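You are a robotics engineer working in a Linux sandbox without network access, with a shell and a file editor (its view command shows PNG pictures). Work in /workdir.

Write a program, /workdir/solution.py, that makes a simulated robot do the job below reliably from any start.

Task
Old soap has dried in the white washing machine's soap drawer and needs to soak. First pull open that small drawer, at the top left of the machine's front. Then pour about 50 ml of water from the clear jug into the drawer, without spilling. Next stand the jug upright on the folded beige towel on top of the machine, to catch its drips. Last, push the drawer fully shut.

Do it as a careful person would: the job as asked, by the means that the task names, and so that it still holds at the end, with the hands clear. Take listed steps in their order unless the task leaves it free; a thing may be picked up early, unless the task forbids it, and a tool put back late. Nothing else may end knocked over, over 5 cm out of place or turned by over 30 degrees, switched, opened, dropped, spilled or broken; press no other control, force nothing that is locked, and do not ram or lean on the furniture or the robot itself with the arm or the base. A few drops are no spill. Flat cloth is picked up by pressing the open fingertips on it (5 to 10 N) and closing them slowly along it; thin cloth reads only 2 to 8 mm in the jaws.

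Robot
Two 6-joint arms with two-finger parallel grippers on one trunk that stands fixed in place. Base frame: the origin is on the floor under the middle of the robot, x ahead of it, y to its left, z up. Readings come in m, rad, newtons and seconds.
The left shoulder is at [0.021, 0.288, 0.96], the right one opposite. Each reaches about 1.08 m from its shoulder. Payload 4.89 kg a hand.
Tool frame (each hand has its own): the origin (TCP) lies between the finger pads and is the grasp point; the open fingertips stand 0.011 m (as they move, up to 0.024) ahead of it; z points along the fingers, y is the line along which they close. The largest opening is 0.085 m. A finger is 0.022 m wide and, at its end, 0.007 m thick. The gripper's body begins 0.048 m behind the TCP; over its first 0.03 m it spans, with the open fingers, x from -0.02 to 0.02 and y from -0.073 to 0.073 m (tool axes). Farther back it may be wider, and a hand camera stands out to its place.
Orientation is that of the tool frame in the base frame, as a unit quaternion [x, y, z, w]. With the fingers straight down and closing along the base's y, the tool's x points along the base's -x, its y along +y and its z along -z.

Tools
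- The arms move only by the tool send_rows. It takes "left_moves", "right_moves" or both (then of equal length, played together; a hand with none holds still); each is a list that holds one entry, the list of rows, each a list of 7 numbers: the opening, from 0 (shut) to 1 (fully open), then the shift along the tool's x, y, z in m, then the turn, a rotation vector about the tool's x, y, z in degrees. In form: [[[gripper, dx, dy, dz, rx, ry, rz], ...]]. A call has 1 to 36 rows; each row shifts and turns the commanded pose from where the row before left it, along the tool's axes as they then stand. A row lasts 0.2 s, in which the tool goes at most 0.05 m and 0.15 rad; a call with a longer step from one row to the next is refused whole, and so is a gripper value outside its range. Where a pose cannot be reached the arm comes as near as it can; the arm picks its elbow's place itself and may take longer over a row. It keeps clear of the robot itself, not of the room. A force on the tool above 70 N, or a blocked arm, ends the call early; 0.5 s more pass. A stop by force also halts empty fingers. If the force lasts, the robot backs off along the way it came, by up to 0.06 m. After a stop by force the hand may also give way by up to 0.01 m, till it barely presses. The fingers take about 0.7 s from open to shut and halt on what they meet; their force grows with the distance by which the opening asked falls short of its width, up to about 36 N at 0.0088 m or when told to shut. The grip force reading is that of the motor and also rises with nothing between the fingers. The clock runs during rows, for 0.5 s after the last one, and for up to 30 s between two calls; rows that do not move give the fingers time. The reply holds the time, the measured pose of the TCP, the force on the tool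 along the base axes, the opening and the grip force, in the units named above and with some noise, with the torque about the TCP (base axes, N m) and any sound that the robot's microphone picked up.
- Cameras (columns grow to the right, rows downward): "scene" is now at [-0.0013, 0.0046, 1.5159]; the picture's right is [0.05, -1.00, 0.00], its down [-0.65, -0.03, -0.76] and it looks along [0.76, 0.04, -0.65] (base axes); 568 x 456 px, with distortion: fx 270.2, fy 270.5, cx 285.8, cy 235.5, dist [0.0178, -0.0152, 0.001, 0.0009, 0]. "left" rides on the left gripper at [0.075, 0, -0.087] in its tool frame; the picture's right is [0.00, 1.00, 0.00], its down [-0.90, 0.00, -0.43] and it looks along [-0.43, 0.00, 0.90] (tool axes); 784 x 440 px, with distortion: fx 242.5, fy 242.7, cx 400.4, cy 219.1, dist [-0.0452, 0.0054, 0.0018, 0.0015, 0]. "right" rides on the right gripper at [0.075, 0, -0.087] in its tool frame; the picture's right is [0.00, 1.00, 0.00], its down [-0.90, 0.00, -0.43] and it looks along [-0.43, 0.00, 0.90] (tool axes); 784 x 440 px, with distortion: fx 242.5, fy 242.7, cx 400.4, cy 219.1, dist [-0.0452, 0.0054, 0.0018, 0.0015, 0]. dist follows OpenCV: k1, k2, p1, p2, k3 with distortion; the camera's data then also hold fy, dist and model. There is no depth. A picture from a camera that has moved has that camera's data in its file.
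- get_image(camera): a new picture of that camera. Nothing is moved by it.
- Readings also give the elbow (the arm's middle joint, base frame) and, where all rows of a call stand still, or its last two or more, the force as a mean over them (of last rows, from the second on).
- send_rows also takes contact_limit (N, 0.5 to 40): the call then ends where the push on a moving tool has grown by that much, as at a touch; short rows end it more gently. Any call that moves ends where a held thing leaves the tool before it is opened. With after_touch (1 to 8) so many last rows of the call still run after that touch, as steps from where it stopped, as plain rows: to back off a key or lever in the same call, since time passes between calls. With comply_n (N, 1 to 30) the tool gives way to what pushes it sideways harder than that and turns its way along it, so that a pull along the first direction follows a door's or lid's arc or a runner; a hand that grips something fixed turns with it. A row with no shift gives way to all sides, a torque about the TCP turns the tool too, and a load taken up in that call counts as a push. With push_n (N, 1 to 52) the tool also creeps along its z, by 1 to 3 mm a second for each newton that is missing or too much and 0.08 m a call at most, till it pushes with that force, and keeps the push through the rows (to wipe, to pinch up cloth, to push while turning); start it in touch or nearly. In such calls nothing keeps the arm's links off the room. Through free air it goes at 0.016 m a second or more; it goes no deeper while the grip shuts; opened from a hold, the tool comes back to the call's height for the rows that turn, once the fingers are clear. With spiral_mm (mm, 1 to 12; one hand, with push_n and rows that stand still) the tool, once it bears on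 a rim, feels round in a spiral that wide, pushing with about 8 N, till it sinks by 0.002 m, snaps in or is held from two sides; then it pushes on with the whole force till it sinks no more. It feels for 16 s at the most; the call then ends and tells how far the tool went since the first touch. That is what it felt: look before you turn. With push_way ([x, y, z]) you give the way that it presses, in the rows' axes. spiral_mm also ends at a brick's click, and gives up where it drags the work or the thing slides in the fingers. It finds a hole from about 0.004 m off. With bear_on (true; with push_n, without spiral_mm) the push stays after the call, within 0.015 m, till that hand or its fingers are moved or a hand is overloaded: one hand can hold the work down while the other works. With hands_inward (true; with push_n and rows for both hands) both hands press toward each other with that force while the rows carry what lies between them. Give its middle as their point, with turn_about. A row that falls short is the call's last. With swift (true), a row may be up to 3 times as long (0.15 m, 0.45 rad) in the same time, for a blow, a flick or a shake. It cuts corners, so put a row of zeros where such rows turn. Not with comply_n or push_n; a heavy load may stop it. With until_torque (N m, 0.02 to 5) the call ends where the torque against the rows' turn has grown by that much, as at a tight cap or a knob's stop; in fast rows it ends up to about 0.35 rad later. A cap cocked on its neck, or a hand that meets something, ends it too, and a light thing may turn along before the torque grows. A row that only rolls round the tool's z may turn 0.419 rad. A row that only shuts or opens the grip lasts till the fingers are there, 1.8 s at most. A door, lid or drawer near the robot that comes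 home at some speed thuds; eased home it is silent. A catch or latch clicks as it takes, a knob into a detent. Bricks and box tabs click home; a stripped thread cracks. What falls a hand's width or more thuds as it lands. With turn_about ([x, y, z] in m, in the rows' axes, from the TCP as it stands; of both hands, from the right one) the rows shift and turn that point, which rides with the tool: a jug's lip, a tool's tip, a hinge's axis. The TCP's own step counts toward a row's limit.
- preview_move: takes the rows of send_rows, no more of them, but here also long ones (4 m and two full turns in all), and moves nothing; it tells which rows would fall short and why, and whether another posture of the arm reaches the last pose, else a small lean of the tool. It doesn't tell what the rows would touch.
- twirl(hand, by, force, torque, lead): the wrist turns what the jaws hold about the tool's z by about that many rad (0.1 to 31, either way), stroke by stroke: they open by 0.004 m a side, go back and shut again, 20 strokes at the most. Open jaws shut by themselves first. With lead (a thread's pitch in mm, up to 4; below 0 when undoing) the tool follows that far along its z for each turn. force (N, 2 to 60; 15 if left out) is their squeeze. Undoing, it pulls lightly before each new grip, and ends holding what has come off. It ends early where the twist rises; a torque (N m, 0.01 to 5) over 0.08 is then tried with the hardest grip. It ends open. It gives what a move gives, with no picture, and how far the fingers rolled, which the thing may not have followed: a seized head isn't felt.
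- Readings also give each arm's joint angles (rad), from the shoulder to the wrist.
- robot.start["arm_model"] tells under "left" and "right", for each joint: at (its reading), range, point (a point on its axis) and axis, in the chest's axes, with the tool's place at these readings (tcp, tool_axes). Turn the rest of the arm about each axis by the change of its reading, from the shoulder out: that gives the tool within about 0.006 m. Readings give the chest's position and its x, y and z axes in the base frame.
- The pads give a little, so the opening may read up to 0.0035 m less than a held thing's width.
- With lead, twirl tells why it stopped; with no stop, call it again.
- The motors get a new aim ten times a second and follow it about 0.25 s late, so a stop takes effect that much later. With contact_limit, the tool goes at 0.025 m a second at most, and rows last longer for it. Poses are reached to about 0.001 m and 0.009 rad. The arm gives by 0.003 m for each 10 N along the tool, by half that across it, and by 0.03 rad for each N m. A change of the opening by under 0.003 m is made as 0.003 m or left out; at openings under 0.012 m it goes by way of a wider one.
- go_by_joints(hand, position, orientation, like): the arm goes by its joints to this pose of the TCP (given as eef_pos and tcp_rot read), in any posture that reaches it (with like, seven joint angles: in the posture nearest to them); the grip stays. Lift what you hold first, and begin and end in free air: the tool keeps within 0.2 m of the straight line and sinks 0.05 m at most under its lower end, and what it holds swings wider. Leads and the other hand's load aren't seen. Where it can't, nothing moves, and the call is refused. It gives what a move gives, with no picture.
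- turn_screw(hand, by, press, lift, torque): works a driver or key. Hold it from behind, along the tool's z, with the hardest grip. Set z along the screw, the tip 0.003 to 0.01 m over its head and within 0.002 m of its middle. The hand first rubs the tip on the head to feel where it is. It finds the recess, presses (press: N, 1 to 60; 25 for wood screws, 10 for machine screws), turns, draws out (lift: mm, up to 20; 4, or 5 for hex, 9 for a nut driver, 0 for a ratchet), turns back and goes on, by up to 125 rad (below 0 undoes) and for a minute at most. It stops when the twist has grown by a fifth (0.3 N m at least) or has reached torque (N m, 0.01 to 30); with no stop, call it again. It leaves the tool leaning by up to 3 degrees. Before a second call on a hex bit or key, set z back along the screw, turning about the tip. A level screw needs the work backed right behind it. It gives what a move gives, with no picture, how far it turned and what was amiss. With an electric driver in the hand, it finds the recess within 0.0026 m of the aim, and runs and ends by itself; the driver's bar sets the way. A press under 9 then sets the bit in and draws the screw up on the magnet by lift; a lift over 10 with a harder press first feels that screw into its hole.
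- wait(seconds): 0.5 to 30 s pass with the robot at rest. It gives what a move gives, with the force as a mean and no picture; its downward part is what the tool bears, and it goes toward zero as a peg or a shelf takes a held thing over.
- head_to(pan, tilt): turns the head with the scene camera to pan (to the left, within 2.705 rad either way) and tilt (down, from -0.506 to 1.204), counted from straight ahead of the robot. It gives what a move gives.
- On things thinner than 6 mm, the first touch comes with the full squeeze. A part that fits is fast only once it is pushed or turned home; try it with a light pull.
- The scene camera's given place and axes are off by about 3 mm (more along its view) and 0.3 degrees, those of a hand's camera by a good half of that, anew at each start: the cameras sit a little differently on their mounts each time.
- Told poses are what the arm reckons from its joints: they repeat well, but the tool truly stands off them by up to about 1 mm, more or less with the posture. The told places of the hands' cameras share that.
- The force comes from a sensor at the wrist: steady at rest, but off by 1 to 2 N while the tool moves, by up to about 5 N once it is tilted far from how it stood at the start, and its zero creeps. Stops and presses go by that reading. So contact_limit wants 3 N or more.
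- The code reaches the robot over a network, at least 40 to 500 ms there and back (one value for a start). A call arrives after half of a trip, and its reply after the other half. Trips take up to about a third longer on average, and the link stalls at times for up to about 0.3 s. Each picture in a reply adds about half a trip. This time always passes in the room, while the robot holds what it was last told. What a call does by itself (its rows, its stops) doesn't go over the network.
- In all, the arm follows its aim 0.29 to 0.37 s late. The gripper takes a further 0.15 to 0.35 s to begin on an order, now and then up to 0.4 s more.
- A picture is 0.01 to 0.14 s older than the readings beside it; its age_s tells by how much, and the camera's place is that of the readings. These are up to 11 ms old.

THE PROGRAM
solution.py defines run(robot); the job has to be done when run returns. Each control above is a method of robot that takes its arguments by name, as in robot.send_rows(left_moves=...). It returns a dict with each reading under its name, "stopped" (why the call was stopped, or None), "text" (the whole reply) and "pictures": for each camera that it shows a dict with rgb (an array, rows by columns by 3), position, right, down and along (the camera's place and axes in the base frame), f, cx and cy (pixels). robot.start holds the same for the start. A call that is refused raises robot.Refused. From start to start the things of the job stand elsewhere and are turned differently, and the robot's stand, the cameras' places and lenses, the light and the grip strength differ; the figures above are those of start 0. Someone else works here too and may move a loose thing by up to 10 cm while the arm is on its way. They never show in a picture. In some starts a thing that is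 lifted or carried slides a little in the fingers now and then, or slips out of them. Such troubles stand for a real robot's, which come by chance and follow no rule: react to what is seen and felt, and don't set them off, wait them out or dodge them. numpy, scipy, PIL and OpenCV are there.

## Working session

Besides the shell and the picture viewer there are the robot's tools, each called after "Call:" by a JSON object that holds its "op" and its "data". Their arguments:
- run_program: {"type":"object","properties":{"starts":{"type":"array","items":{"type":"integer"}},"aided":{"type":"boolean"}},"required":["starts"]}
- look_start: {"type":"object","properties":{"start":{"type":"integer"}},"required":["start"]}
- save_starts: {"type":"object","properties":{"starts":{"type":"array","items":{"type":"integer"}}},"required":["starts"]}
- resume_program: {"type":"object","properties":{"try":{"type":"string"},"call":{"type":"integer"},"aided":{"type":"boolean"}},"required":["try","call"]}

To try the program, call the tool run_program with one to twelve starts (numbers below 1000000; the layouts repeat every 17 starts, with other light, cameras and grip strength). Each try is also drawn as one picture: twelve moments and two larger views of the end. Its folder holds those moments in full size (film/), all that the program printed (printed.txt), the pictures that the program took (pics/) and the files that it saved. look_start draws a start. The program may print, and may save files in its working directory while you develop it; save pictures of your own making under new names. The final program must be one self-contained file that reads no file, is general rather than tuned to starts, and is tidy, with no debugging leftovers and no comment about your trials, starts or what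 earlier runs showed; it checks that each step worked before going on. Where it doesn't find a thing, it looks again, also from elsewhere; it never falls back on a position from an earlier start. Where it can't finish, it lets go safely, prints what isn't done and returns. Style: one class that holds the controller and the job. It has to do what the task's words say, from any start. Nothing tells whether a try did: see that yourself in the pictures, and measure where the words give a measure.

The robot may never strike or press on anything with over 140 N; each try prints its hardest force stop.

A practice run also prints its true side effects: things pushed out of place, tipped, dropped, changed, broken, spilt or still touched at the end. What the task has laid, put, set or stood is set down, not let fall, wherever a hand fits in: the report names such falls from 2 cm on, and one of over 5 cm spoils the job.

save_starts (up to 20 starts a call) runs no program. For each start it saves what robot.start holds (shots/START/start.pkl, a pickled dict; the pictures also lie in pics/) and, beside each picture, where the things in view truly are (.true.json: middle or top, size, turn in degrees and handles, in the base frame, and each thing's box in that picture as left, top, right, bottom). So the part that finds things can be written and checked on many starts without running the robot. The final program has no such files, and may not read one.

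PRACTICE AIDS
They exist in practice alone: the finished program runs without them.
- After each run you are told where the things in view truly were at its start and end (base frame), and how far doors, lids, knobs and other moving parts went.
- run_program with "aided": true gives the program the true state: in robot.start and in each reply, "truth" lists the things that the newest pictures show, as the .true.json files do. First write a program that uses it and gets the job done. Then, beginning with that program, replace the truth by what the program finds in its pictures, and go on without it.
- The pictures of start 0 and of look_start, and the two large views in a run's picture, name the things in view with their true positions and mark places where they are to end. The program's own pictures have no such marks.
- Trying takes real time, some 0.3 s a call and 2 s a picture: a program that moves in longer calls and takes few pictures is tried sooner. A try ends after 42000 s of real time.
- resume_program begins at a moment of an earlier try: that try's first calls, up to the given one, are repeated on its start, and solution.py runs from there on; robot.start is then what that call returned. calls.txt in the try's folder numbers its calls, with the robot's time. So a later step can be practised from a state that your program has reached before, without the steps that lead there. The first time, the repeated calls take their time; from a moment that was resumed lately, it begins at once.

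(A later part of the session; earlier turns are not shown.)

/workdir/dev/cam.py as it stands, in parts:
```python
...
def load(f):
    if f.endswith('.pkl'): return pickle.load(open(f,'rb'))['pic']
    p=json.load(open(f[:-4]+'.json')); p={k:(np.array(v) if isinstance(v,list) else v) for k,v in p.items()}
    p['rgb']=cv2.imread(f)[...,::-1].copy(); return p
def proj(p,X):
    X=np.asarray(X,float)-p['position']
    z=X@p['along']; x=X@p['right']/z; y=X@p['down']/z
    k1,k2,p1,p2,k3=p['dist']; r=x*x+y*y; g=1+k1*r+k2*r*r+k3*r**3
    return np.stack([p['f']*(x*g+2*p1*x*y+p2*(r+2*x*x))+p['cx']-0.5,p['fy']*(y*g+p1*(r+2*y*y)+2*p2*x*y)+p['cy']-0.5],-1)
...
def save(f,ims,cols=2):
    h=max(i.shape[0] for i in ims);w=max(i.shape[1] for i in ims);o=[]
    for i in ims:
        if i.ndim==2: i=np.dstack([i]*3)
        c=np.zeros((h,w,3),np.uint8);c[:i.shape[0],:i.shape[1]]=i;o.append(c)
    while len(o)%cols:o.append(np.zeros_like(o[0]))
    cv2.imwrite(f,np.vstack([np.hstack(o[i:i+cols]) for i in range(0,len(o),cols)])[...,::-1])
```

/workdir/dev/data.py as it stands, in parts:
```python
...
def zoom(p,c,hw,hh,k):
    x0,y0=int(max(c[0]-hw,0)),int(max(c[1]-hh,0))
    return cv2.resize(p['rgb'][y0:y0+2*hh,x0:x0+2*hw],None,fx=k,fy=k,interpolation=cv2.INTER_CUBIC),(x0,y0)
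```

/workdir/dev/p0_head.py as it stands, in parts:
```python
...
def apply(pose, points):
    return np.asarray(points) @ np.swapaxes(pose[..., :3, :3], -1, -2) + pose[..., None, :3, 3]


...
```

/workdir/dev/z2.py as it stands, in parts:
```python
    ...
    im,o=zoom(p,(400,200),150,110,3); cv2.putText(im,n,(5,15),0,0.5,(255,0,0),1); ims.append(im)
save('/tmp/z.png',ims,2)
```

Call:
{"op": "run_program", "data": {"starts": [1,3,5,6,8,9,10,13,14,15,16,11], "aided": true}}

```text
start 1: the program ran to its end; ended at 149 s after 88 calls; force stops 0; side effects: water jug is still touched; picture: runs/014_start1/film.png
truly, at the start (base frame, m): washing machine soap drawer middle [0.685, 0.151, 0.77], slid to 0.0 (shut 0.0, open 0.2); water jug middle [0.794, 0.14, 0.93], turned -81.0 degrees; folded hand towel middle [0.786, -0.084, 0.878], turned 22.0 degrees
truly, at the end (base frame, m): washing machine soap drawer middle [0.506, 0.13, 0.77], slid to 0.1805 (shut 0.0, open 0.2); water jug middle [0.544, 0.144, 0.948], turned -142.0 degrees; folded hand towel middle [0.786, -0.084, 0.878], turned 22.0 degrees; microwave timer dial middle [0.4, 0.702, 0.948], turned to -0.0 degrees (shut 0.0, open 300.0); washing machine program dial middle [0.615, -0.039, 0.776], turned to -0.0 degrees (shut 0.0, open 315.0); microwave door middle [0.168, 0.703, 0.992], turned to 0.0 degrees (shut 0.0, open 100.0)
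truly, parts that move: washing machine soap drawer slides from 0 (shut) to 200 (open) mm: 0 at the start, 0 to 180.5 on the way, 180.5 at the end; microwave power dial turns from 0 (shut) to 180 (open) degrees: 180 at the start, 180 to 180 on the way, 180 at the end; microwave timer dial turns from 0 (shut) to 300 (open) degrees: -0 at the start, -0 to -0 on the way, -0 at the end; microwave door turns from 0 (shut) to 100 (open) degrees: 0 at the start, 0 to 0 on the way, 0 at the end; washing machine program dial turns from 0 (shut) to 315 (open) degrees: -0 at the start, -0 to -0 on the way, -0 at the end; washing machine power button slides from 0 (shut) to 2 (open) mm: -0 at the start, -0 to -0 on the way, -0 at the end; washing machine door turns from 0 (shut) to 130 (open) degrees: 0 at the start, 0 to 0 on the way, 0 at the end; washing machine start button slides from 0 (shut) to 2 (open) mm: -0 at the start, -0 to -0 on the way, -0 at the end
 0.6 change [-0.  -0.5  0. ] foot [-0.0558 -0.0063  0.8687] true tilt 1
 shot 27 gauge right
 HOLD score 0.56 level 0.0590 (374 ml) z 0.1344 tilt 0.5 change [0.  0.2 0. ] foot [-0.0564 -0.0063  0.871 ] true tilt 1
 shot 28 gauge right
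 HOLD score 0.56 level 0.0590 (374 ml) z 0.1344 tilt 0.4 change [-0.1 -0.  -0. ] foot [-0.0564 -0.0063  0.8711] true tilt 1
 shot 29 gauge right
 HOLD score 0.56 level 0.0609 (387 ml) z 0.1367 tilt 0.6 change [-0.  -0.2  0. ] foot [-0.0559 -0.0064  0.8687] true tilt 1
 shot 30 gauge right
 HOLD score 0.56 level 0.0590 (374 ml) z 0.1344 tilt 0.4 change [0.  0.2 0. ] foot [-0.0563 -0.0064  0.871 ] true tilt 1
 shot 31 gauge right
 HOLD score 0.55 level 0.0591 (375 ml) z 0.1346 tilt 0.5 change [ 0.1  0.  -0. ] foot [-0.0563 -0.0064  0.8708] true tilt 1
 shot 32 gauge right
 HOLD score 0.56 level 0.0590 (374 ml) z 0.1344 tilt 0.4 change [-0.2  0.  -0. ] foot [-0.0563 -0.0064  0.8711] true tilt 1
< gauge 374.322926813583
POURED 96 peak 67.2
 shot 33 run left
............................................................................................................................................................................................................................................................................................................................................................................................................................................................................................................................................................................................................................................................................................................................................................................................................................................................................................................................................................................................................................................................................................................................................................................................................................................................................................................................................................................................................................................................................................................................................................

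start 3: the program ran to its end; ended at 146 s after 90 calls; force stops 0; side effects: water jug is still touched; picture: runs/014_start3/film.png
truly, at the start (base frame, m): washing machine soap drawer middle [0.712, 0.093, 0.77], slid to 0.0 (shut 0.0, open 0.2); water jug middle [0.766, 0.132, 0.93], turned -111.0 degrees; folded hand towel middle [0.78, -0.229, 0.878], turned -153.0 degrees; microwave power dial middle [0.491, 0.673, 1.045], turned to 180.0 degrees (shut 0.0, open 180.0); washing machine program dial middle [0.62, -0.088, 0.776], turned to -0.0 degrees (shut 0.0, open 315.0); washing machine power button middle [0.629, -0.243, 0.76], slid to -0.0 (shut 0.0, open 0.002); microwave timer dial middle [0.491, 0.673, 0.948], turned to -0.0 degrees (shut 0.0, open 300.0); aired towel middle [0.736, 0.693, 1.188], its own corners [[0.738, 0.559, 1.076], [0.746, 0.821, 1.079], [0.736, 0.816, 1.081], [0.732, 0.565, 1.084]], 7% lying open
truly, at the end (base frame, m): washing machine soap drawer middle [0.531, 0.092, 0.77], slid to 0.1805 (shut 0.0, open 0.2); water jug middle [0.575, 0.103, 0.947], turned -153.0 degrees; folded hand towel middle [0.78, -0.229, 0.878], turned -153.0 degrees; washing machine program dial middle [0.62, -0.088, 0.776], turned to -0.0 degrees (shut 0.0, open 315.0)
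truly, parts that move: washing machine soap drawer slides from 0 (shut) to 200 (open) mm: 0 at the start, 0 to 180.5 on the way, 180.5 at the end; microwave power dial turns from 0 (shut) to 180 (open) degrees: 180 at the start, 180 to 180 on the way, 180 at the end; washing machine program dial turns from 0 (shut) to 315 (open) degrees: -0 at the start, -0 to -0 on the way, -0 at the end; washing machine power button slides from 0 (shut) to 2 (open) mm: -0 at the start, -0 to -0 on the way, -0 at the end; microwave timer dial turns from 0 (shut) to 300 (open) degrees: -0 at the start, -0 to -0 on the way, -0 at the end; microwave door turns from 0 (shut) to 100 (open) degrees: 0 at the start, 0 to 0 on the way, 0 at the end; washing machine door turns from 0 (shut) to 130 (open) degrees: 0 at the start, 0 to 0 on the way, 0 at the end; washing machine start button slides from 0 (shut) to 2 (open) mm: -0 at the start, -0 to -0 on the way, -0 at the end
412 tilt 3.9 change [ 0.  -0.1  0. ] foot [-0.0479 -0.0044  0.8664] true tilt 3
 shot 28 gauge right
 HOLD score 0.57 level 0.0640 (410 ml) z 0.1414 tilt 3.2 change [0.1 0.7 0. ] foot [-0.0498 -0.0046  0.8663] true tilt 3
 shot 29 gauge right
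 HOLD score 0.58 level 0.0640 (409 ml) z 0.1414 tilt 3.1 change [ 0.  0. -0.] foot [-0.0499 -0.0046  0.8663] true tilt 3
 shot 30 gauge right
 HOLD score 0.57 level 0.0629 (402 ml) z 0.1413 tilt 3.9 change [-0.1 -0.7  0. ] foot [-0.048  -0.0044  0.8663] true tilt 3
 shot 31 gauge right
 HOLD score 0.58 level 0.0640 (409 ml) z 0.1413 tilt 3.2 change [0.1 0.7 0. ] foot [-0.0499 -0.0045  0.8663] true tilt 3
 shot 32 gauge right
 HOLD score 0.58 level 0.0640 (409 ml) z 0.1414 tilt 3.2 change [-0.  0. -0.] foot [-0.0499 -0.0046  0.8663] true tilt 3
 shot 33 gauge right
 HOLD score 0.58 level 0.0639 (409 ml) z 0.1413 tilt 3.2 change [ 0. -0.  0.] foot [-0.0498 -0.0045  0.8663] true tilt 3
< gauge 409.1985888617727
POURED 93 peak 65.9
 shot 34 run left
............................................................................................................................................................................................................................................................................................................................................................................................................................................................................................................................................................................................................................................................................................................................................................................................................................................................................................................................................................................................................................................................................................................................................................................................................................................................................................................................................................................................................................................................................................................................................................

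start 5: the program ran to its end; ended at 157 s after 80 calls; force stops 0; side effects: water jug is still touched; picture: runs/014_start5/film.png
truly, at the start (base frame, m): washing machine soap drawer middle [0.732, 0.176, 0.77], slid to 0.0 (shut 0.0, open 0.2); water jug middle [0.751, 0.084, 0.93], turned 55.0 degrees; folded hand towel middle [0.803, -0.239, 0.878], turned -178.0 degrees; washing machine power button middle [0.66, -0.162, 0.76], slid to -0.0 (shut 0.0, open 0.002); washing machine program dial middle [0.647, -0.008, 0.776], turned to -0.0 degrees (shut 0.0, open 315.0); washing machine start button middle [0.664, -0.267, 0.76], slid to -0.0 (shut 0.0, open 0.002)
truly, at the end (base frame, m): washing machine soap drawer middle [0.551, 0.17, 0.77], slid to 0.1807 (shut 0.0, open 0.2); water jug middle [0.549, 0.175, 0.95], turned -18.0 degrees; folded hand towel middle [0.803, -0.239, 0.878], turned -178.0 degrees; washing machine program dial middle [0.647, -0.008, 0.776], turned to -0.0 degrees (shut 0.0, open 315.0)
truly, parts that move: washing machine soap drawer slides from 0 (shut) to 200 (open) mm: 0 at the start, 0 to 180.7 on the way, 180.7 at the end; washing machine power button slides from 0 (shut) to 2 (open) mm: -0 at the start, -0 to -0 on the way, -0 at the end; washing machine program dial turns from 0 (shut) to 315 (open) degrees: -0 at the start, -0 to -0 on the way, -0 at the end; washing machine start button slides from 0 (shut) to 2 (open) mm: -0 at the start, -0 to -0 on the way, -0 at the end; microwave power dial turns from 0 (shut) to 180 (open) degrees: 180 at the start, 180 to 180 on the way, 180 at the end; microwave door turns from 0 (shut) to 100 (open) degrees: 0 at the start, 0 to 0 on the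 way, 0 at the end; microwave timer dial turns from 0 (shut) to 300 (open) degrees: -0 at the start, -0 to -0 on the way, -0 at the end; washing machine door turns from 0 (shut) to 130 (open) degrees: 0 at the start, 0 to 0 on the way, 0 at the end
95  0.8118] true tilt 53
  r t138.8 w3726 n5 [-0.0575  0.1402  0.908 ] F [-0.5, -1.4, -5.2] w 0.0055 {'contact_limit': 6}  
  r t141.1 w4115 n7 [-0.0568  0.123   0.9152] F [-1.2, -1.4, -5.0] w 0.0055   
 shot 23 run left
  r t142.6 w4421 n1 [-0.0568  0.1211  0.9167] F [-0.8, -1.6, -5.3] w 0.0055   
 shot 24 run left
  r t144.1 w4675 n1 [-0.057   0.1204  0.9174] F [-0.8, -1.8, -4.9] w 0.0055   
 shot 25 run left
  r t149.9 w5243 n23 [-0.0569  0.0436  1.0071] F [0.5, -0.9, -5.4] w 0.0055   
> gauge
 shot 26 gauge right
 HOLD score 0.59 level 0.0580 (367 ml) z 0.1381 tilt 0.3 change [-0.1  0.2  0. ] foot [-0.0572 -0.0063  0.869 ] true tilt 1
 shot 27 gauge right
 HOLD score 0.59 level 0.0581 (368 ml) z 0.1380 tilt 0.4 change [-0. -0. -0.] foot [-0.0574 -0.006   0.8691] true tilt 1
 shot 28 gauge right
 HOLD score 0.59 level 0.0582 (368 ml) z 0.1381 tilt 0.4 change [-0.  -0.1 -0. ] foot [-0.0575 -0.0061  0.8689] true tilt 1
< gauge 367.61159444091754
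POURED 86 peak 67.9
 shot 29 run left
............................................................................................................................................................................................................................................................................................................................................................................................................................................................................................................................................................................................................................................................................................................................................................................................................................................................................................................................................................................................................................................................................................................................................................................................................................................................................................................................................................................................................................................................................................................................................................

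start 6: the program ran to its end; ended at 143 s after 80 calls; force stops 0; side effects: water jug is still touched; picture: runs/014_start6/film.png
truly, at the start (base frame, m): washing machine soap drawer middle [0.714, 0.155, 0.77], slid to 0.0 (shut 0.0, open 0.2); water jug middle [0.842, 0.137, 0.93], turned 9.0 degrees; folded hand towel middle [0.813, -0.141, 0.878], turned 65.0 degrees; washing machine program dial middle [0.623, -0.026, 0.776], turned to -0.0 degrees (shut 0.0, open 315.0); washing machine power button middle [0.631, -0.181, 0.76], slid to -0.0 (shut 0.0, open 0.002); washing machine start button middle [0.631, -0.286, 0.76], slid to -0.0 (shut 0.0, open 0.002); microwave power dial middle [0.494, 0.735, 1.045], turned to 180.0 degrees (shut 0.0, open 180.0)
truly, at the end (base frame, m): washing machine soap drawer middle [0.534, 0.155, 0.77], slid to 0.1801 (shut 0.0, open 0.2); water jug middle [0.52, 0.164, 0.948], turned -33.0 degrees; folded hand towel middle [0.813, -0.141, 0.878], turned 65.0 degrees; microwave timer dial middle [0.494, 0.735, 0.948], turned to -0.0 degrees (shut 0.0, open 300.0); washing machine program dial middle [0.623, -0.026, 0.776], turned to -0.0 degrees (shut 0.0, open 315.0); microwave door middle [0.264, 0.763, 0.992], turned to 0.0 degrees (shut 0.0, open 100.0)
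truly, parts that move: washing machine soap drawer slides from 0 (shut) to 200 (open) mm: 0 at the start, 0 to 180.1 on the way, 180.1 at the end; washing machine program dial turns from 0 (shut) to 315 (open) degrees: -0 at the start, -0 to -0 on the way, -0 at the end; washing machine power button slides from 0 (shut) to 2 (open) mm: -0 at the start, -0 to -0 on the way, -0 at the end; washing machine start button slides from 0 (shut) to 2 (open) mm: -0 at the start, -0 to -0 on the way, -0 at the end; microwave power dial turns from 0 (shut) to 180 (open) degrees: 180 at the start, 180 to 180 on the way, 180 at the end; microwave door turns from 0 (shut) to 100 (open) degrees: 0 at the start, 0 to 0 on the way, 0 at the end; microwave timer dial turns from 0 (shut) to 300 (open) degrees: -0 at the start, -0 to -0 on the way, -0 at the end; washing machine door turns from 0 (shut) to 130 (open) degrees: 0 at the start, 0 to 0 on the way, 0 at the end
 foot [-0.1097  0.2062  0.8065] true tilt 50
  r t127.9 w3354 n5 [-0.0855  0.1388  0.9068] F [0.1, 0.1, -6.9] w 0.006 {'contact_limit': 6}  
  r t130.1 w3740 n7 [-0.08    0.1233  0.9137] F [0.1, 1.1, -7.7] w 0.006   
 shot 23 run left
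  r t131.0 w3933 n1 [-0.0802  0.1214  0.9143] F [0.2, 1.0, -7.3] w 0.006   
 shot 24 run left
  r t132.3 w4168 n1 [-0.0783  0.1208  0.9157] F [0.0, 0.7, -7.4] w 0.006   
 shot 25 run left
  r t137.7 w4883 n23 [-0.0923  0.0374  1.0057] F [-0.2, 0.6, -6.6] w 0.006   
> gauge
 shot 26 gauge right
 HOLD score 0.54 level 0.0652 (418 ml) z 0.1369 tilt 0.5 change [ 0.1  0.7 -0. ] foot [-0.0736 -0.0086  0.8686] true tilt 1
 shot 27 gauge right
 HOLD score 0.54 level 0.0652 (418 ml) z 0.1369 tilt 0.5 change [0. 0. 0.] foot [-0.0736 -0.0086  0.8686] true tilt 1
 shot 28 gauge right
 HOLD score 0.54 level 0.0652 (418 ml) z 0.1369 tilt 0.5 change [-0. -0.  0.] foot [-0.0736 -0.0086  0.8686] true tilt 1
< gauge 418.0694776275927
POURED 88 peak 65.7
 shot 29 run left
............................................................................................................................................................................................................................................................................................................................................................................................................................................................................................................................................................................................................................................................................................................................................................................................................................................................................................................................................................................................................................................................................................................................................................................................................................................................................................................................................................................................................................................................................................................................................................

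start 8: the program ran to its end; ended at 170 s after 94 calls; force stops 0; side effects: water jug is still touched; picture: runs/014_start8/film.png
truly, at the start (base frame, m): washing machine soap drawer middle [0.771, 0.107, 0.77], slid to 0.0 (shut 0.0, open 0.2); water jug middle [0.804, 0.102, 0.93], turned -41.0 degrees; folded hand towel middle [0.793, -0.217, 0.878], turned 53.0 degrees; washing machine power button middle [0.656, -0.219, 0.76], slid to -0.0 (shut 0.0, open 0.002); washing machine program dial middle [0.663, -0.064, 0.776], turned to -0.0 degrees (shut 0.0, open 315.0); washing machine start button middle [0.646, -0.323, 0.76], slid to -0.0 (shut 0.0, open 0.002)
truly, at the end (base frame, m): washing machine soap drawer middle [0.591, 0.124, 0.77], slid to 0.1811 (shut 0.0, open 0.2); water jug middle [0.627, 0.136, 0.95], turned -132.0 degrees; folded hand towel middle [0.793, -0.217, 0.878], turned 53.0 degrees; microwave timer dial middle [0.608, 0.706, 0.948], turned to -0.0 degrees (shut 0.0, open 300.0); washing machine program dial middle [0.663, -0.064, 0.776], turned to -0.0 degrees (shut 0.0, open 315.0); microwave power dial middle [0.608, 0.706, 1.045], turned to 180.0 degrees (shut 0.0, open 180.0); microwave door middle [0.382, 0.756, 0.992], turned to 0.0 degrees (shut 0.0, open 100.0)
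truly, parts that move: washing machine soap drawer slides from 0 (shut) to 200 (open) mm: 0 at the start, 0 to 181.1 on the way, 181.1 at the end; washing machine power button slides from 0 (shut) to 2 (open) mm: -0 at the start, -0 to -0 on the way, -0 at the end; washing machine program dial turns from 0 (shut) to 315 (open) degrees: -0 at the start, -0 to -0 on the way, -0 at the end; washing machine start button slides from 0 (shut) to 2 (open) mm: -0 at the start, -0 to -0 on the way, -0 at the end; microwave door turns from 0 (shut) to 100 (open) degrees: 0 at the start, 0 to 0 on the way, 0 at the end; microwave power dial turns from 0 (shut) to 180 (open) degrees: 180 at the start, 180 to 180 on the way, 180 at the end; microwave timer dial turns from 0 (shut) to 300 (open) degrees: -0 at the start, -0 to -0 on the way, -0 at the end; washing machine door turns from 0 (shut) to 130 (open) degrees: 0 at the start, 0 to 0 on the way, 0 at the end
0.1454 tilt 0.4 change [ 0. -0.  0.] foot [-0.0548 -0.0069  0.8689] true tilt 1
 shot 30 gauge right
 HOLD score 0.53 level 0.0610 (388 ml) z 0.1444 tilt 1.3 change [-0. -1.  0.] foot [-0.053  -0.0052  0.8693] true tilt 1
 shot 31 gauge right
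 HOLD score 0.53 level 0.0609 (387 ml) z 0.1444 tilt 1.3 change [ 0. -0. -0.] foot [-0.053  -0.0051  0.8693] true tilt 1
 shot 32 gauge right
 HOLD score 0.54 level 0.0627 (400 ml) z 0.1455 tilt 0.4 change [0.1 1.1 0. ] foot [-0.055  -0.0069  0.8689] true tilt 1
 shot 33 gauge right
 HOLD score 0.51 level 0.0608 (387 ml) z 0.1444 tilt 1.4 change [-0.1 -1.1  0. ] foot [-0.053  -0.0051  0.8693] true tilt 1
 shot 34 gauge right
 HOLD score 0.53 level 0.0609 (388 ml) z 0.1444 tilt 1.3 change [0. 0. 0.] foot [-0.053  -0.0051  0.8693] true tilt 1
 shot 35 gauge right
 HOLD score 0.54 level 0.0609 (388 ml) z 0.1445 tilt 1.3 change [-0.1  0.  -0. ] foot [-0.053  -0.0052  0.8693] true tilt 1
< gauge 387.421195675414
POURED 106 peak 66.2
 shot 36 run left
............................................................................................................................................................................................................................................................................................................................................................................................................................................................................................................................................................................................................................................................................................................................................................................................................................................................................................................................................................................................................................................................................................................................................................................................................................................................................................................................................................................................................................................................................................................................................................

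start 9: the program ran to its end; ended at 159 s after 86 calls; force stops 0; side effects: water jug is still touched; picture: runs/014_start9/film.png
truly, at the start (base frame, m): washing machine soap drawer middle [0.746, 0.077, 0.77], slid to 0.0 (shut 0.0, open 0.2); water jug middle [0.847, 0.068, 0.93], turned 18.0 degrees; folded hand towel middle [0.829, -0.175, 0.878], turned 150.0 degrees; washing machine program dial middle [0.641, -0.095, 0.776], turned to -0.0 degrees (shut 0.0, open 315.0); washing machine power button middle [0.637, -0.251, 0.76], slid to -0.0 (shut 0.0, open 0.002); microwave power dial middle [0.572, 0.674, 1.045], turned to 180.0 degrees (shut 0.0, open 180.0)
truly, at the end (base frame, m): washing machine soap drawer middle [0.566, 0.092, 0.77], slid to 0.1812 (shut 0.0, open 0.2); water jug middle [0.552, 0.1, 0.946], turned -35.0 degrees; folded hand towel middle [0.829, -0.175, 0.878], turned 150.0 degrees; washing machine program dial middle [0.641, -0.095, 0.776], turned to -0.0 degrees (shut 0.0, open 315.0); microwave timer dial middle [0.572, 0.674, 0.948], turned to -0.0 degrees (shut 0.0, open 300.0); microwave power dial middle [0.572, 0.674, 1.045], turned to 180.0 degrees (shut 0.0, open 180.0)
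truly, parts that move: washing machine soap drawer slides from 0 (shut) to 200 (open) mm: 0 at the start, 0 to 181.2 on the way, 181.2 at the end; washing machine program dial turns from 0 (shut) to 315 (open) degrees: -0 at the start, -0 to -0 on the way, -0 at the end; washing machine power button slides from 0 (shut) to 2 (open) mm: -0 at the start, -0 to -0 on the way, -0 at the end; microwave power dial turns from 0 (shut) to 180 (open) degrees: 180 at the start, 180 to 180 on the way, 180 at the end; microwave door turns from 0 (shut) to 100 (open) degrees: 0 at the start, 0 to 0 on the way, 0 at the end; microwave timer dial turns from 0 (shut) to 300 (open) degrees: -0 at the start, -0 to -0 on the way, -0 at the end; washing machine door turns from 0 (shut) to 130 (open) degrees: 0 at the start, 0 to 0 on the way, 0 at the end; washing machine start button slides from 0 (shut) to 2 (open) mm: -0 at the start, -0 to -0 on the way, -0 at the end
 n23 [-0.0669  0.0446  1.0041] F [0.5, -0.1, -5.4] w 0.0065   
> gauge
 shot 26 gauge right
 HOLD score 0.48 level 0.0485 (300 ml) z 0.1335 tilt 0.9 change [-0.1  0.3 -0. ] foot [-0.0743 -0.0055  0.8695] true tilt 1
 shot 27 gauge right
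 HOLD score 0.49 level 0.0485 (301 ml) z 0.1334 tilt 1.0 change [-0.1 -0.  -0. ] foot [-0.0742 -0.0055  0.8694] true tilt 1
 shot 28 gauge right
 HOLD score 0.49 level 0.0496 (308 ml) z 0.1345 tilt 0.8 change [ 1.1 -1.   0. ] foot [-0.0766 -0.0066  0.8691] true tilt 1
 shot 29 gauge right
 HOLD score 0.48 level 0.0486 (301 ml) z 0.1334 tilt 1.0 change [-1.1  1.   0. ] foot [-0.0744 -0.0054  0.8695] true tilt 1
 shot 30 gauge right
 HOLD score 0.48 level 0.0486 (301 ml) z 0.1335 tilt 1.0 change [ 0. -0.  0.] foot [-0.0743 -0.0055  0.8694] true tilt 1
 shot 31 gauge right
 HOLD score 0.48 level 0.0486 (301 ml) z 0.1335 tilt 1.0 change [-0.  0.  0.] foot [-0.0743 -0.0055  0.8694] true tilt 1
< gauge 301.2365348572282
POURED 79 peak 71.2
 shot 32 run left
............................................................................................................................................................................................................................................................................................................................................................................................................................................................................................................................................................................................................................................................................................................................................................................................................................................................................................................................................................................................................................................................................................................................................................................................................................................................................................................................................................................................................................................................................................................................................................

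start 10: the program ran to its end; ended at 147 s after 80 calls; force stops 0; side effects: water jug is still touched; picture: runs/014_start10/film.png
truly, at the start (base frame, m): washing machine soap drawer middle [0.723, 0.119, 0.77], slid to 0.0 (shut 0.0, open 0.2); water jug middle [0.857, 0.03, 0.93], turned 1.0 degrees; folded hand towel middle [0.778, -0.237, 0.878], turned -114.0 degrees; washing machine power button middle [0.654, -0.22, 0.76], slid to -0.0 (shut 0.0, open 0.002); washing machine program dial middle [0.64, -0.065, 0.776], turned to -0.0 degrees (shut 0.0, open 315.0); washing machine start button middle [0.659, -0.325, 0.76], slid to -0.0 (shut 0.0, open 0.002)
truly, at the end (base frame, m): washing machine soap drawer middle [0.543, 0.111, 0.77], slid to 0.1808 (shut 0.0, open 0.2); water jug middle [0.514, 0.121, 0.952], turned -30.0 degrees; folded hand towel middle [0.778, -0.237, 0.878], turned -114.0 degrees; washing machine program dial middle [0.64, -0.065, 0.776], turned to -0.0 degrees (shut 0.0, open 315.0)
truly, parts that move: washing machine soap drawer slides from 0 (shut) to 200 (open) mm: 0 at the start, 0 to 180.8 on the way, 180.8 at the end; washing machine power button slides from 0 (shut) to 2 (open) mm: -0 at the start, -0 to -0 on the way, -0 at the end; washing machine program dial turns from 0 (shut) to 315 (open) degrees: -0 at the start, -0 to -0 on the way, -0 at the end; washing machine start button slides from 0 (shut) to 2 (open) mm: -0 at the start, -0 to -0 on the way, -0 at the end; microwave power dial turns from 0 (shut) to 180 (open) degrees: 180 at the start, 180 to 180 on the way, 180 at the end; microwave door turns from 0 (shut) to 100 (open) degrees: 0 at the start, 0 to 0 on the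 way, 0 at the end; microwave timer dial turns from 0 (shut) to 300 (open) degrees: -0 at the start, -0 to -0 on the way, -0 at the end; washing machine door turns from 0 (shut) to 130 (open) degrees: 0 at the start, 0 to 0 on the way, 0 at the end
27  0.2171  0.8069] true tilt 53
  r t132.0 w3626 n5 [-0.0851  0.1383  0.9103] F [0.3, 1.0, -4.9] w 0.0064 {'contact_limit': 6}  
  r t134.1 w3985 n7 [-0.0856  0.1205  0.9189] F [-0.4, 1.6, -5.4] w 0.0068   
 shot 23 run left
  r t135.1 w4187 n1 [-0.0845  0.1194  0.9192] F [-0.6, 1.6, -4.5] w 0.0068   
 shot 24 run left
  r t136.1 w4408 n1 [-0.0845  0.1176  0.9203] F [-0.2, 0.9, -3.8] w 0.0068   
 shot 25 run left
  r t141.6 w5021 n23 [-0.085   0.0459  1.0092] F [-0.3, 0.2, -5.2] w 0.0064   
> gauge
 shot 26 gauge right
 HOLD score 0.50 level 0.0565 (356 ml) z 0.1376 tilt 1.6 change [-0.4  1.2 -0. ] foot [-0.0842 -0.0006  0.871 ] true tilt 2
 shot 27 gauge right
 HOLD score 0.51 level 0.0565 (356 ml) z 0.1375 tilt 1.6 change [-0. -0.  0.] foot [-0.0843 -0.0005  0.871 ] true tilt 2
 shot 28 gauge right
 HOLD score 0.49 level 0.0565 (356 ml) z 0.1376 tilt 1.7 change [-0.  0. -0.] foot [-0.0842 -0.0006  0.871 ] true tilt 2
< gauge 356.29505415651835
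POURED 79 peak 68.7
 shot 29 run left
............................................................................................................................................................................................................................................................................................................................................................................................................................................................................................................................................................................................................................................................................................................................................................................................................................................................................................................................................................................................................................................................................................................................................................................................................................................................................................................................................................................................................................................................................................................................................................

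start 13: the program ran to its end; ended at 170 s after 82 calls; force stops 0; side effects: water jug is still touched; picture: runs/014_start13/film.png
truly, at the start (base frame, m): washing machine soap drawer middle [0.715, 0.084, 0.77], slid to 0.0 (shut 0.0, open 0.2); water jug middle [0.737, 0.13, 0.93], turned 15.0 degrees; folded hand towel middle [0.815, -0.165, 0.878], turned -104.0 degrees; washing machine program dial middle [0.621, -0.096, 0.776], turned to -0.0 degrees (shut 0.0, open 315.0)
truly, at the end (base frame, m): washing machine soap drawer middle [0.534, 0.086, 0.77], slid to 0.1807 (shut 0.0, open 0.2); water jug middle [0.535, 0.091, 0.946], turned -19.0 degrees; folded hand towel middle [0.815, -0.165, 0.878], turned -104.0 degrees; microwave timer dial middle [0.503, 0.668, 0.948], turned to -0.0 degrees (shut 0.0, open 300.0); washing machine program dial middle [0.621, -0.096, 0.776], turned to -0.0 degrees (shut 0.0, open 315.0)
truly, parts that move: washing machine soap drawer slides from 0 (shut) to 200 (open) mm: 0 at the start, 0 to 180.7 on the way, 180.7 at the end; washing machine program dial turns from 0 (shut) to 315 (open) degrees: -0 at the start, -0 to -0 on the way, -0 at the end; microwave power dial turns from 0 (shut) to 180 (open) degrees: 180 at the start, 180 to 180 on the way, 180 at the end; microwave door turns from 0 (shut) to 100 (open) degrees: 0 at the start, 0 to 0 on the way, 0 at the end; microwave timer dial turns from 0 (shut) to 300 (open) degrees: -0 at the start, -0 to -0 on the way, -0 at the end; washing machine power button slides from 0 (shut) to 2 (open) mm: -0 at the start, -0 to -0 on the way, -0 at the end; washing machine door turns from 0 (shut) to 130 (open) degrees: 0 at the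 start, 0 to 0 on the way, 0 at the end; washing machine start button slides from 0 (shut) to 2 (open) mm: -0 at the start, -0 to -0 on the way, -0 at the end
569  0.1319  0.9108] F [-1.8, -3.0, -5.4] w 0.0053   
 shot 23 run left
  r t151.3 w4521 n1 [-0.057   0.1299  0.9116] F [-1.5, -2.4, -5.0] w 0.0053   
 shot 24 run left
  r t153.1 w4769 n1 [-0.057   0.1278  0.9127] F [-1.4, -3.2, -4.8] w 0.0053   
 shot 25 run left
  r t159.3 w5337 n23 [-0.0573  0.0445  1.0054] F [-1.0, -0.9, -5.5] w 0.0053   
> gauge
 shot 26 gauge right
 HOLD score 0.54 level 0.0558 (352 ml) z 0.1361 tilt 0.9 change [ 0.2  0.4 -0. ] foot [-0.0553 -0.0055  0.8684] true tilt 1
 shot 27 gauge right
 HOLD score 0.54 level 0.0540 (339 ml) z 0.1362 tilt 1.8 change [-0.5  0.8  0. ] foot [-0.0523 -0.006   0.8682] true tilt 1
 shot 28 gauge right
 HOLD score 0.54 level 0.0539 (338 ml) z 0.1361 tilt 1.9 change [-0.2 -0.1  0. ] foot [-0.0523 -0.0058  0.8682] true tilt 1
 shot 29 gauge right
 HOLD score 0.55 level 0.0538 (338 ml) z 0.1362 tilt 1.9 change [ 0.1  0.1 -0. ] foot [-0.0521 -0.0059  0.8682] true tilt 1
< gauge 338.2498494008817
POURED 114 peak 68.0
 shot 30 run left
..........................................................................................................................................................................................................................................................................................................................................................................................................................................................................................................................................................................................................................................................................................................................................................................................................................................................................................................................................................................................................................................................................................................................................................................................................................................................................................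..................................................................................................................................................................................................................................................................

start 14: the program ran to its end; ended at 140 s after 80 calls; force stops 0; side effects: water jug is still touched; picture: runs/014_start14/film.png
truly, at the start (base frame, m): washing machine soap drawer middle [0.726, 0.156, 0.77], slid to 0.0 (shut 0.0, open 0.2); water jug middle [0.74, 0.142, 0.93], turned -167.0 degrees; folded hand towel middle [0.805, -0.083, 0.878], turned -172.0 degrees
truly, at the end (base frame, m): washing machine soap drawer middle [0.545, 0.147, 0.77], slid to 0.1808 (shut 0.0, open 0.2); water jug middle [0.579, 0.153, 0.949], turned -169.0 degrees; folded hand towel middle [0.805, -0.083, 0.878], turned -172.0 degrees; washing machine program dial middle [0.643, -0.029, 0.776], turned to -0.0 degrees (shut 0.0, open 315.0)
truly, parts that move: washing machine soap drawer slides from 0 (shut) to 200 (open) mm: 0 at the start, 0 to 180.8 on the way, 180.8 at the end; microwave power dial turns from 0 (shut) to 180 (open) degrees: 180 at the start, 180 to 180 on the way, 180 at the end; microwave door turns from 0 (shut) to 100 (open) degrees: 0 at the start, 0 to 0 on the way, 0 at the end; microwave timer dial turns from 0 (shut) to 300 (open) degrees: -0 at the start, -0 to -0 on the way, -0 at the end; washing machine program dial turns from 0 (shut) to 315 (open) degrees: -0 at the start, -0 to -0 on the way, -0 at the end; washing machine power button slides from 0 (shut) to 2 (open) mm: -0 at the start, -0 to -0 on the way, -0 at the end; washing machine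 door turns from 0 (shut) to 130 (open) degrees: 0 at the start, 0 to 0 on the way, 0 at the end; washing machine start button slides from 0 (shut) to 2 (open) mm: -0 at the start, -0 to -0 on the way, -0 at the end
 0.2265  0.81  ] true tilt 56
  r t124.5 w3388 n5 [-0.0708  0.1413  0.9052] F [-0.2, -2.6, -4.1] w 0.0049 {'contact_limit': 6}  
  r t126.6 w3747 n7 [-0.0675  0.124   0.916 ] F [0.6, -2.6, -4.1] w 0.0049   
 shot 23 run left
  r t127.6 w3921 n1 [-0.067   0.1221  0.9161] F [0.0, -2.9, -3.7] w 0.0049   
 shot 24 run left
  r t128.7 w4081 n1 [-0.0659  0.1214  0.9158] F [-0.3, -2.6, -3.4] w 0.0049   
 shot 25 run left
  r t134.1 w4759 n23 [-0.0753  0.0433  1.0071] F [-1.3, -0.3, -3.8] w 0.0049   
> gauge
 shot 26 gauge right
 HOLD score 0.52 level 0.0481 (298 ml) z 0.1355 tilt 0.6 change [-0.4 -0.1 -0. ] foot [-0.0675 -0.005   0.8711] true tilt 1
 shot 27 gauge right
 HOLD score 0.50 level 0.0481 (298 ml) z 0.1355 tilt 0.6 change [-0. -0. -0.] foot [-0.0675 -0.005   0.8711] true tilt 1
 shot 28 gauge right
 HOLD score 0.51 level 0.0481 (297 ml) z 0.1355 tilt 0.6 change [ 0.  0. -0.] foot [-0.0676 -0.005   0.8711] true tilt 1
< gauge 297.6156693016589
POURED 80 peak 71.3
 shot 29 run left
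............................................................................................................................................................................................................................................................................................................................................................................................................................................................................................................................................................................................................................................................................................................................................................................................................................................................................................................................................................................................................................................................................................................................................................................................................................................................................................................................................................................................................................................................................................................................................................

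start 15: the program ran to its end; ended at 187 s after 91 calls; force stops 0; side effects: water jug is still touched; picture: runs/014_start15/film.png
truly, at the start (base frame, m): washing machine soap drawer middle [0.673, 0.181, 0.77], slid to 0.0 (shut 0.0, open 0.2); water jug middle [0.775, 0.051, 0.93], turned -146.0 degrees; folded hand towel middle [0.75, -0.169, 0.878], turned -177.0 degrees
truly, at the end (base frame, m): washing machine soap drawer middle [0.493, 0.171, 0.77], slid to 0.1811 (shut 0.0, open 0.2); water jug middle [0.523, 0.188, 0.948], turned -138.0 degrees; folded hand towel middle [0.75, -0.169, 0.878], turned -177.0 degrees; washing machine program dial middle [0.592, -0.004, 0.776], turned to -0.0 degrees (shut 0.0, open 315.0)
truly, parts that move: washing machine soap drawer slides from 0 (shut) to 200 (open) mm: 0 at the start, 0 to 181.1 on the way, 181.1 at the end; microwave power dial turns from 0 (shut) to 180 (open) degrees: 180 at the start, 180 to 180 on the way, 180 at the end; microwave timer dial turns from 0 (shut) to 300 (open) degrees: -0 at the start, -0 to -0 on the way, -0 at the end; microwave door turns from 0 (shut) to 100 (open) degrees: 0 at the start, 0 to 0 on the way, 0 at the end; washing machine program dial turns from 0 (shut) to 315 (open) degrees: -0 at the start, -0 to -0 on the way, -0 at the end; washing machine power button slides from 0 (shut) to 2 (open) mm: -0 at the start, -0 to -0 on the way, -0 at the end; washing machine door turns from 0 (shut) to 130 (open) degrees: 0 at the start, 0 to 0 on the way, 0 at the end; washing machine start button slides from 0 (shut) to 2 (open) mm: -0 at the start, -0 to -0 on the way, -0 at the end
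  0.2167  0.8099] true tilt 55
  r t165.4 w4174 n5 [-0.071   0.1377  0.909 ] F [0.2, -1.2, -3.7] w 0.0043 {'contact_limit': 6}  
  r t167.8 w4539 n7 [-0.0682  0.1224  0.9169] F [-0.1, -0.9, -3.2] w 0.0043   
 shot 28 run left
  r t170.4 w4929 n6 [-0.0675  0.1212  0.9176] F [-0.4, -1.0, -2.7] w 0.0043   
 shot 29 run left
  r t173.1 w5249 n6 [-0.0679  0.1195  0.9183] F [-0.3, -1.2, -2.4] w 0.0043   
 shot 30 run left
  r t179.2 w5543 n23 [-0.0748  0.0437  1.007 ] F [0.1, -0.2, -5.0] w 0.0043   
> gauge
 shot 31 gauge right
 HOLD score 0.52 level 0.0522 (326 ml) z 0.1349 tilt 1.6 change [-0.  -0.2  0. ] foot [-0.068  -0.0023  0.8702] true tilt 2
 shot 32 gauge right
 HOLD score 0.52 level 0.0523 (327 ml) z 0.1350 tilt 1.7 change [ 0. -0. -0.] foot [-0.068  -0.0024  0.8701] true tilt 2
 shot 33 gauge right
 HOLD score 0.52 level 0.0522 (326 ml) z 0.1350 tilt 1.6 change [-0. -0. -0.] foot [-0.0679 -0.0024  0.8701] true tilt 2
< gauge 326.525595514229
POURED 84 peak 68.6
 shot 34 run left
.........................................................................................................................................................................................................................................................................................................................................................................................................................................................................................................................................................................................................................................................................................................................................................................................................................................................................................................................................................................................................................................................................................................................................................................................................................................................................................................................................................................................................................................................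...................................................................................................

start 16: the program ran to its end; ended at 147 s after 81 calls; force stops 0; side effects: water jug is still touched; picture: runs/014_start16/film.png
truly, at the start (base frame, m): washing machine soap drawer middle [0.726, 0.157, 0.77], slid to 0.0 (shut 0.0, open 0.2); water jug middle [0.814, 0.149, 0.93], turned 43.0 degrees; folded hand towel middle [0.81, -0.144, 0.878], turned 122.0 degrees; microwave power dial middle [0.46, 0.718, 1.045], turned to 180.0 degrees (shut 0.0, open 180.0)
truly, at the end (base frame, m): washing machine soap drawer middle [0.546, 0.142, 0.77], slid to 0.181 (shut 0.0, open 0.2); water jug middle [0.525, 0.141, 0.948], turned 3.0 degrees; folded hand towel middle [0.81, -0.144, 0.878], turned 122.0 degrees; microwave timer dial middle [0.46, 0.718, 0.948], turned to -0.0 degrees (shut 0.0, open 300.0); washing machine program dial middle [0.65, -0.031, 0.776], turned to -0.0 degrees (shut 0.0, open 315.0); microwave door middle [0.229, 0.727, 0.992], turned to 0.0 degrees (shut 0.0, open 100.0)
truly, parts that move: washing machine soap drawer slides from 0 (shut) to 200 (open) mm: 0 at the start, 0 to 181 on the way, 181 at the end; microwave power dial turns from 0 (shut) to 180 (open) degrees: 180 at the start, 180 to 180 on the way, 180 at the end; microwave door turns from 0 (shut) to 100 (open) degrees: 0 at the start, 0 to 0 on the way, 0 at the end; microwave timer dial turns from 0 (shut) to 300 (open) degrees: -0 at the start, -0 to -0 on the way, -0 at the end; washing machine program dial turns from 0 (shut) to 315 (open) degrees: -0 at the start, -0 to -0 on the way, -0 at the end; washing machine power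 button slides from 0 (shut) to 2 (open) mm: -0 at the start, -0 to -0 on the way, -0 at the end; washing machine door turns from 0 (shut) to 130 (open) degrees: 0 at the start, 0 to 0 on the way, 0 at the end; washing machine start button slides from 0 (shut) to 2 (open) mm: -0 at the start, -0 to -0 on the way, -0 at the end
21    0.8105] true tilt 54
  r t129.9 w3715 n5 [-0.0844  0.1361  0.9084] F [0.1, -1.0, -4.2] w 0.0068 {'contact_limit': 6}  
  r t132.0 w4084 n7 [-0.0797  0.1216  0.9157] F [-0.2, -1.0, -4.5] w 0.0068   
 shot 23 run left
  r t134.1 w4511 n6 [-0.0788  0.1199  0.9163] F [-0.3, -0.7, -4.1] w 0.0068   
 shot 24 run left
  r t136.1 w4802 n6 [-0.0789  0.1188  0.9167] F [-0.1, -1.0, -3.9] w 0.0068   
 shot 25 run left
  r t141.5 w5267 n23 [-0.0931  0.0387  1.0058] F [0.2, -0.5, -5.0] w 0.0068   
> gauge
 shot 26 gauge right
 HOLD score 0.48 level 0.0567 (358 ml) z 0.1343 tilt 0.7 change [-0.   0.3 -0. ] foot [-0.0764 -0.0068  0.8706] true tilt 1
 shot 27 gauge right
 HOLD score 0.48 level 0.0567 (358 ml) z 0.1343 tilt 0.8 change [-0.  0.  0.] foot [-0.0763 -0.0067  0.8705] true tilt 1
 shot 28 gauge right
 HOLD score 0.46 level 0.0565 (357 ml) z 0.1343 tilt 0.8 change [ 0.1  0.1 -0. ] foot [-0.0761 -0.0068  0.8706] true tilt 1
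< gauge 357.4335069151453
POURED 73 peak 67.8
 shot 29 run left
............................................................................................................................................................................................................................................................................................................................................................................................................................................................................................................................................................................................................................................................................................................................................................................................................................................................................................................................................................................................................................................................................................................................................................................................................................................................................................................................................................................................................................................................................................................................................................

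start 11: the program crashed; ended at 96 s after 54 calls; force stops 0; side effects: water jug is still touched; picture: runs/014_start11/film.png
truly, at the start (base frame, m): washing machine soap drawer middle [0.734, 0.032, 0.77], slid to 0.0 (shut 0.0, open 0.2); water jug middle [0.834, 0.076, 0.93], turned 2.0 degrees; folded hand towel middle [0.748, -0.3, 0.878], turned 83.0 degrees; washing machine power button middle [0.624, -0.296, 0.76], slid to -0.0 (shut 0.0, open 0.002); washing machine program dial middle [0.628, -0.141, 0.776], turned to -0.0 degrees (shut 0.0, open 315.0)
truly, at the end (base frame, m): washing machine soap drawer middle [0.554, 0.047, 0.77], slid to 0.1809 (shut 0.0, open 0.2); water jug middle [0.536, 0.048, 0.948], turned -15.0 degrees; folded hand towel middle [0.748, -0.3, 0.878], turned 83.0 degrees; microwave timer dial middle [0.562, 0.629, 0.948], turned to -0.0 degrees (shut 0.0, open 300.0); washing machine program dial middle [0.628, -0.141, 0.776], turned to -0.0 degrees (shut 0.0, open 315.0); microwave power dial middle [0.562, 0.629, 1.045], turned to 180.0 degrees (shut 0.0, open 180.0); microwave door middle [0.335, 0.675, 0.992], turned to 0.0 degrees (shut 0.0, open 100.0)
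truly, parts that move: washing machine soap drawer slides from 0 (shut) to 200 (open) mm: 0 at the start, 0 to 180.9 on the way, 180.9 at the end; washing machine power button slides from 0 (shut) to 2 (open) mm: -0 at the start, -0 to -0 on the way, -0 at the end; washing machine program dial turns from 0 (shut) to 315 (open) degrees: -0 at the start, -0 to -0 on the way, -0 at the end; microwave door turns from 0 (shut) to 100 (open) degrees: 0 at the start, 0 to 0 on the way, 0 at the end; microwave power dial turns from 0 (shut) to 180 (open) degrees: 180 at the start, 180 to 180 on the way, 180 at the end; microwave timer dial turns from 0 (shut) to 300 (open) degrees: -0 at the start, -0 to -0 on the way, -0 at the end; washing machine door turns from 0 (shut) to 130 (open) degrees: 0 at the start, 0 to 0 on the way, 0 at the end; washing machine start button slides from 0 (shut) to 2 (open) mm: -0 at the start, -0 to -0 on the way, -0 at the end
 level 0.1052 (711 ml) z 0.1338 tilt 1.1 change [1.  0.6 0. ] foot [0.2187 0.0445 0.8717] true tilt 1
< take True
  r t81.2 w218 n20 [-0.0924  0.0384  1.0039] F [-0.5, -0.4, -5.2] w 0.0064 {'contact_limit': 3.5}  
  weight 5.32 (5.96) grip 23.6
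 shot 11 checkhold right
 HOLD score 0.48 level 0.0655 (420 ml) z 0.1344 tilt 1.0 change [ 0.8 -0.4  0. ] foot [-0.0743 -0.0108  0.87  ] true tilt 0
< bring_over_drawer 20
  l t87.2 w238 n15 [-0.1719  0.2532  0.959 ] F [-1.4, 0.1, 2.2] w 0.0851   
> gauge
 shot 12 gauge right
 HOLD score 0.48 level 0.0655 (420 ml) z 0.1339 tilt 1.0 change [ 0.   0.1 -0. ] foot [-0.0742 -0.0109  0.8706] true tilt 0
 shot 13 gauge right
 HOLD score 0.51 level 0.0774 (506 ml) z 0.1352 tilt 15.0 change [  0.5 -14.6  -0.7] foot [-0.1029 -0.0089  0.8664] true tilt 0
 shot 14 gauge right
 HOLD score 0.53 level 0.0774 (506 ml) z 0.1353 tilt 15.0 change [ 0.1 -0.   0. ] foot [-0.1027 -0.0092  0.8664] true tilt 0
 shot 15 gauge right
 HOLD score 0.53 level 0.0776 (507 ml) z 0.1356 tilt 15.0 change [0.2 0.  0. ] foot [-0.103  -0.0094  0.8663] true tilt 0
< gauge 506.2424548797453
 shot 16 run left
  r t94.4 w276 n22 [-0.0925  0.0382  1.0045] F [-0.5, -0.2, -5.3] w 0.0064 {'contact_limit': 10}  
Traceback (most recent call last):
  File "solution.py", line 1185, in run
    if tilt(d.hold,eased(0,pause,22),contact_limit=10): break
       ~~~~^^^^^^^^^^^^^^^^^^^^^^^^^^^^^^^^^^^^^^^^^^^
  File "solution.py", line 1181, in tilt
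    def tilt(hold,a,g=WIDE_GAP,**o): return d.play('right',d.pouring(hold,swing,np.array(a),np.array(g))@hold,**o)
                                            ~~~~~~^^^^^^^^^^^^^^^^^^^^^^^^^^^^^^^^^^^^^^^^^^^^^^^^^^^^^^^^^^^^^^^^
  File "solution.py", line 1140, in play
    try: r=super().play(hand, poses, **kw)
           ~~~~~~~~~~~~^^^^^^^^^^^^^^^^^^^
  File "solution.py", line 245, in play
    self.state = self.robot.send_rows(**{hand + "_moves": [rows.tolist()]}, **options)
                 ~~~~~~~~~~~~~~~~~~~~^^^^^^^^^^^^^^^^^^^^^^^^^^^^^^^^^^^^^^^^^^^^^^^^^
Refused: row 1 steps farther than a row can; nothing moved
```

```bash
cd /workdir; for r in 1 3 5 6 8 9 10 13 14 15 16; do echo "== $r: $(grep -E '^VARIANT|^POURED|^< gauge|stopped in.*' runs/014_start$r/printed.txt | grep -v "limit': 4" | cut -c1-120 | sed -E 's/< gauge ([0-9]+).*/g\1/' | tr '\n' ' ')"; done; cat > dev/z3.py <<'E'
from data import *
ims=[]; ks=list(map(int,sys.argv[1].split(',')))
for r in sys.argv[3:]:
    fs=sorted(glob.glob('/workdir/runs/014_start%s/shot_*_left.pkl'%r))
    for k in ks:
        d=pickle.load(open(fs[k],'rb')); p=d['pic']; c=proj(p,apply(d['machine'],[[-0.06,0.09,0.80]]))[0]
        im,o=zoom(p,c,100,70,3); im=np.ascontiguousarray(im[::-1,::-1]); cv2.putText(im,'%s:%d'%(r,k),(5,15),0,0.5,(255,0,0),1); ims.append(im)
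save('/tmp/z.png',ims,int(sys.argv[2]))
E
cd dev; python3 z3.py 2,4,5 3 1 5 13 15
```

```text
== 1: VARIANT -0.057 0.035 0.01 2.9 5 g516 g470 POURED 46 peak 63.7 g374 POURED 96 peak 67.2 
== 3: VARIANT -0.057 0.035 0.01 2.9 5 g551 g502 POURED 49 peak 62.2 g409 POURED 93 peak 65.9 
== 5: VARIANT -0.057 0.06 0.007 2.9 5 g497 g453 POURED 44 peak 64.5 g367 POURED 86 peak 67.9 
== 6: VARIANT -0.057 0.06 0.007 2.9 5 g554 g506 POURED 48 peak 62.1 g418 POURED 88 peak 65.7 
== 8: VARIANT -0.057 0.06 0.007 2.9 5   r t79.5 w210 n19 [ 0.0739 -0.0063  1.0075] F [-0.1, 1.1, -5.9] w 0.004 {'contact_limit': 3.5} stopped in row 4 (right  g534 g493 POURED 41 peak 63.0 g387 POURED 106 peak 66.2 
== 9: VARIANT -0.085 0.06 0.007 2.9 5 g425 g379 POURED 45 peak 67.7 g301 POURED 79 peak 71.2 
== 10: VARIANT -0.085 0.06 0.007 2.9 5 g476 g435 POURED 41 peak 65.5 g356 POURED 79 peak 68.7 
== 13: VARIANT -0.057 0.066 0.005 2.9 5 g496 g452 POURED 44 peak 64.6 g338 POURED 114 peak 68.0 
== 14: VARIANT -0.057 0.066 0.005 2.9 5 g421 g377 POURED 44 peak 67.8 g297 POURED 80 peak 71.3 
== 15: VARIANT -0.057 0.06 0.007 1.7 20 g476 g410 POURED 65 peak 64.3 g326 POURED 84 peak 68.6 
== 16: VARIANT -0.057 0.06 0.007 1.7 20 g484 g430 POURED 54 peak 63.9 g357 POURED 73 peak 67.8 
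```

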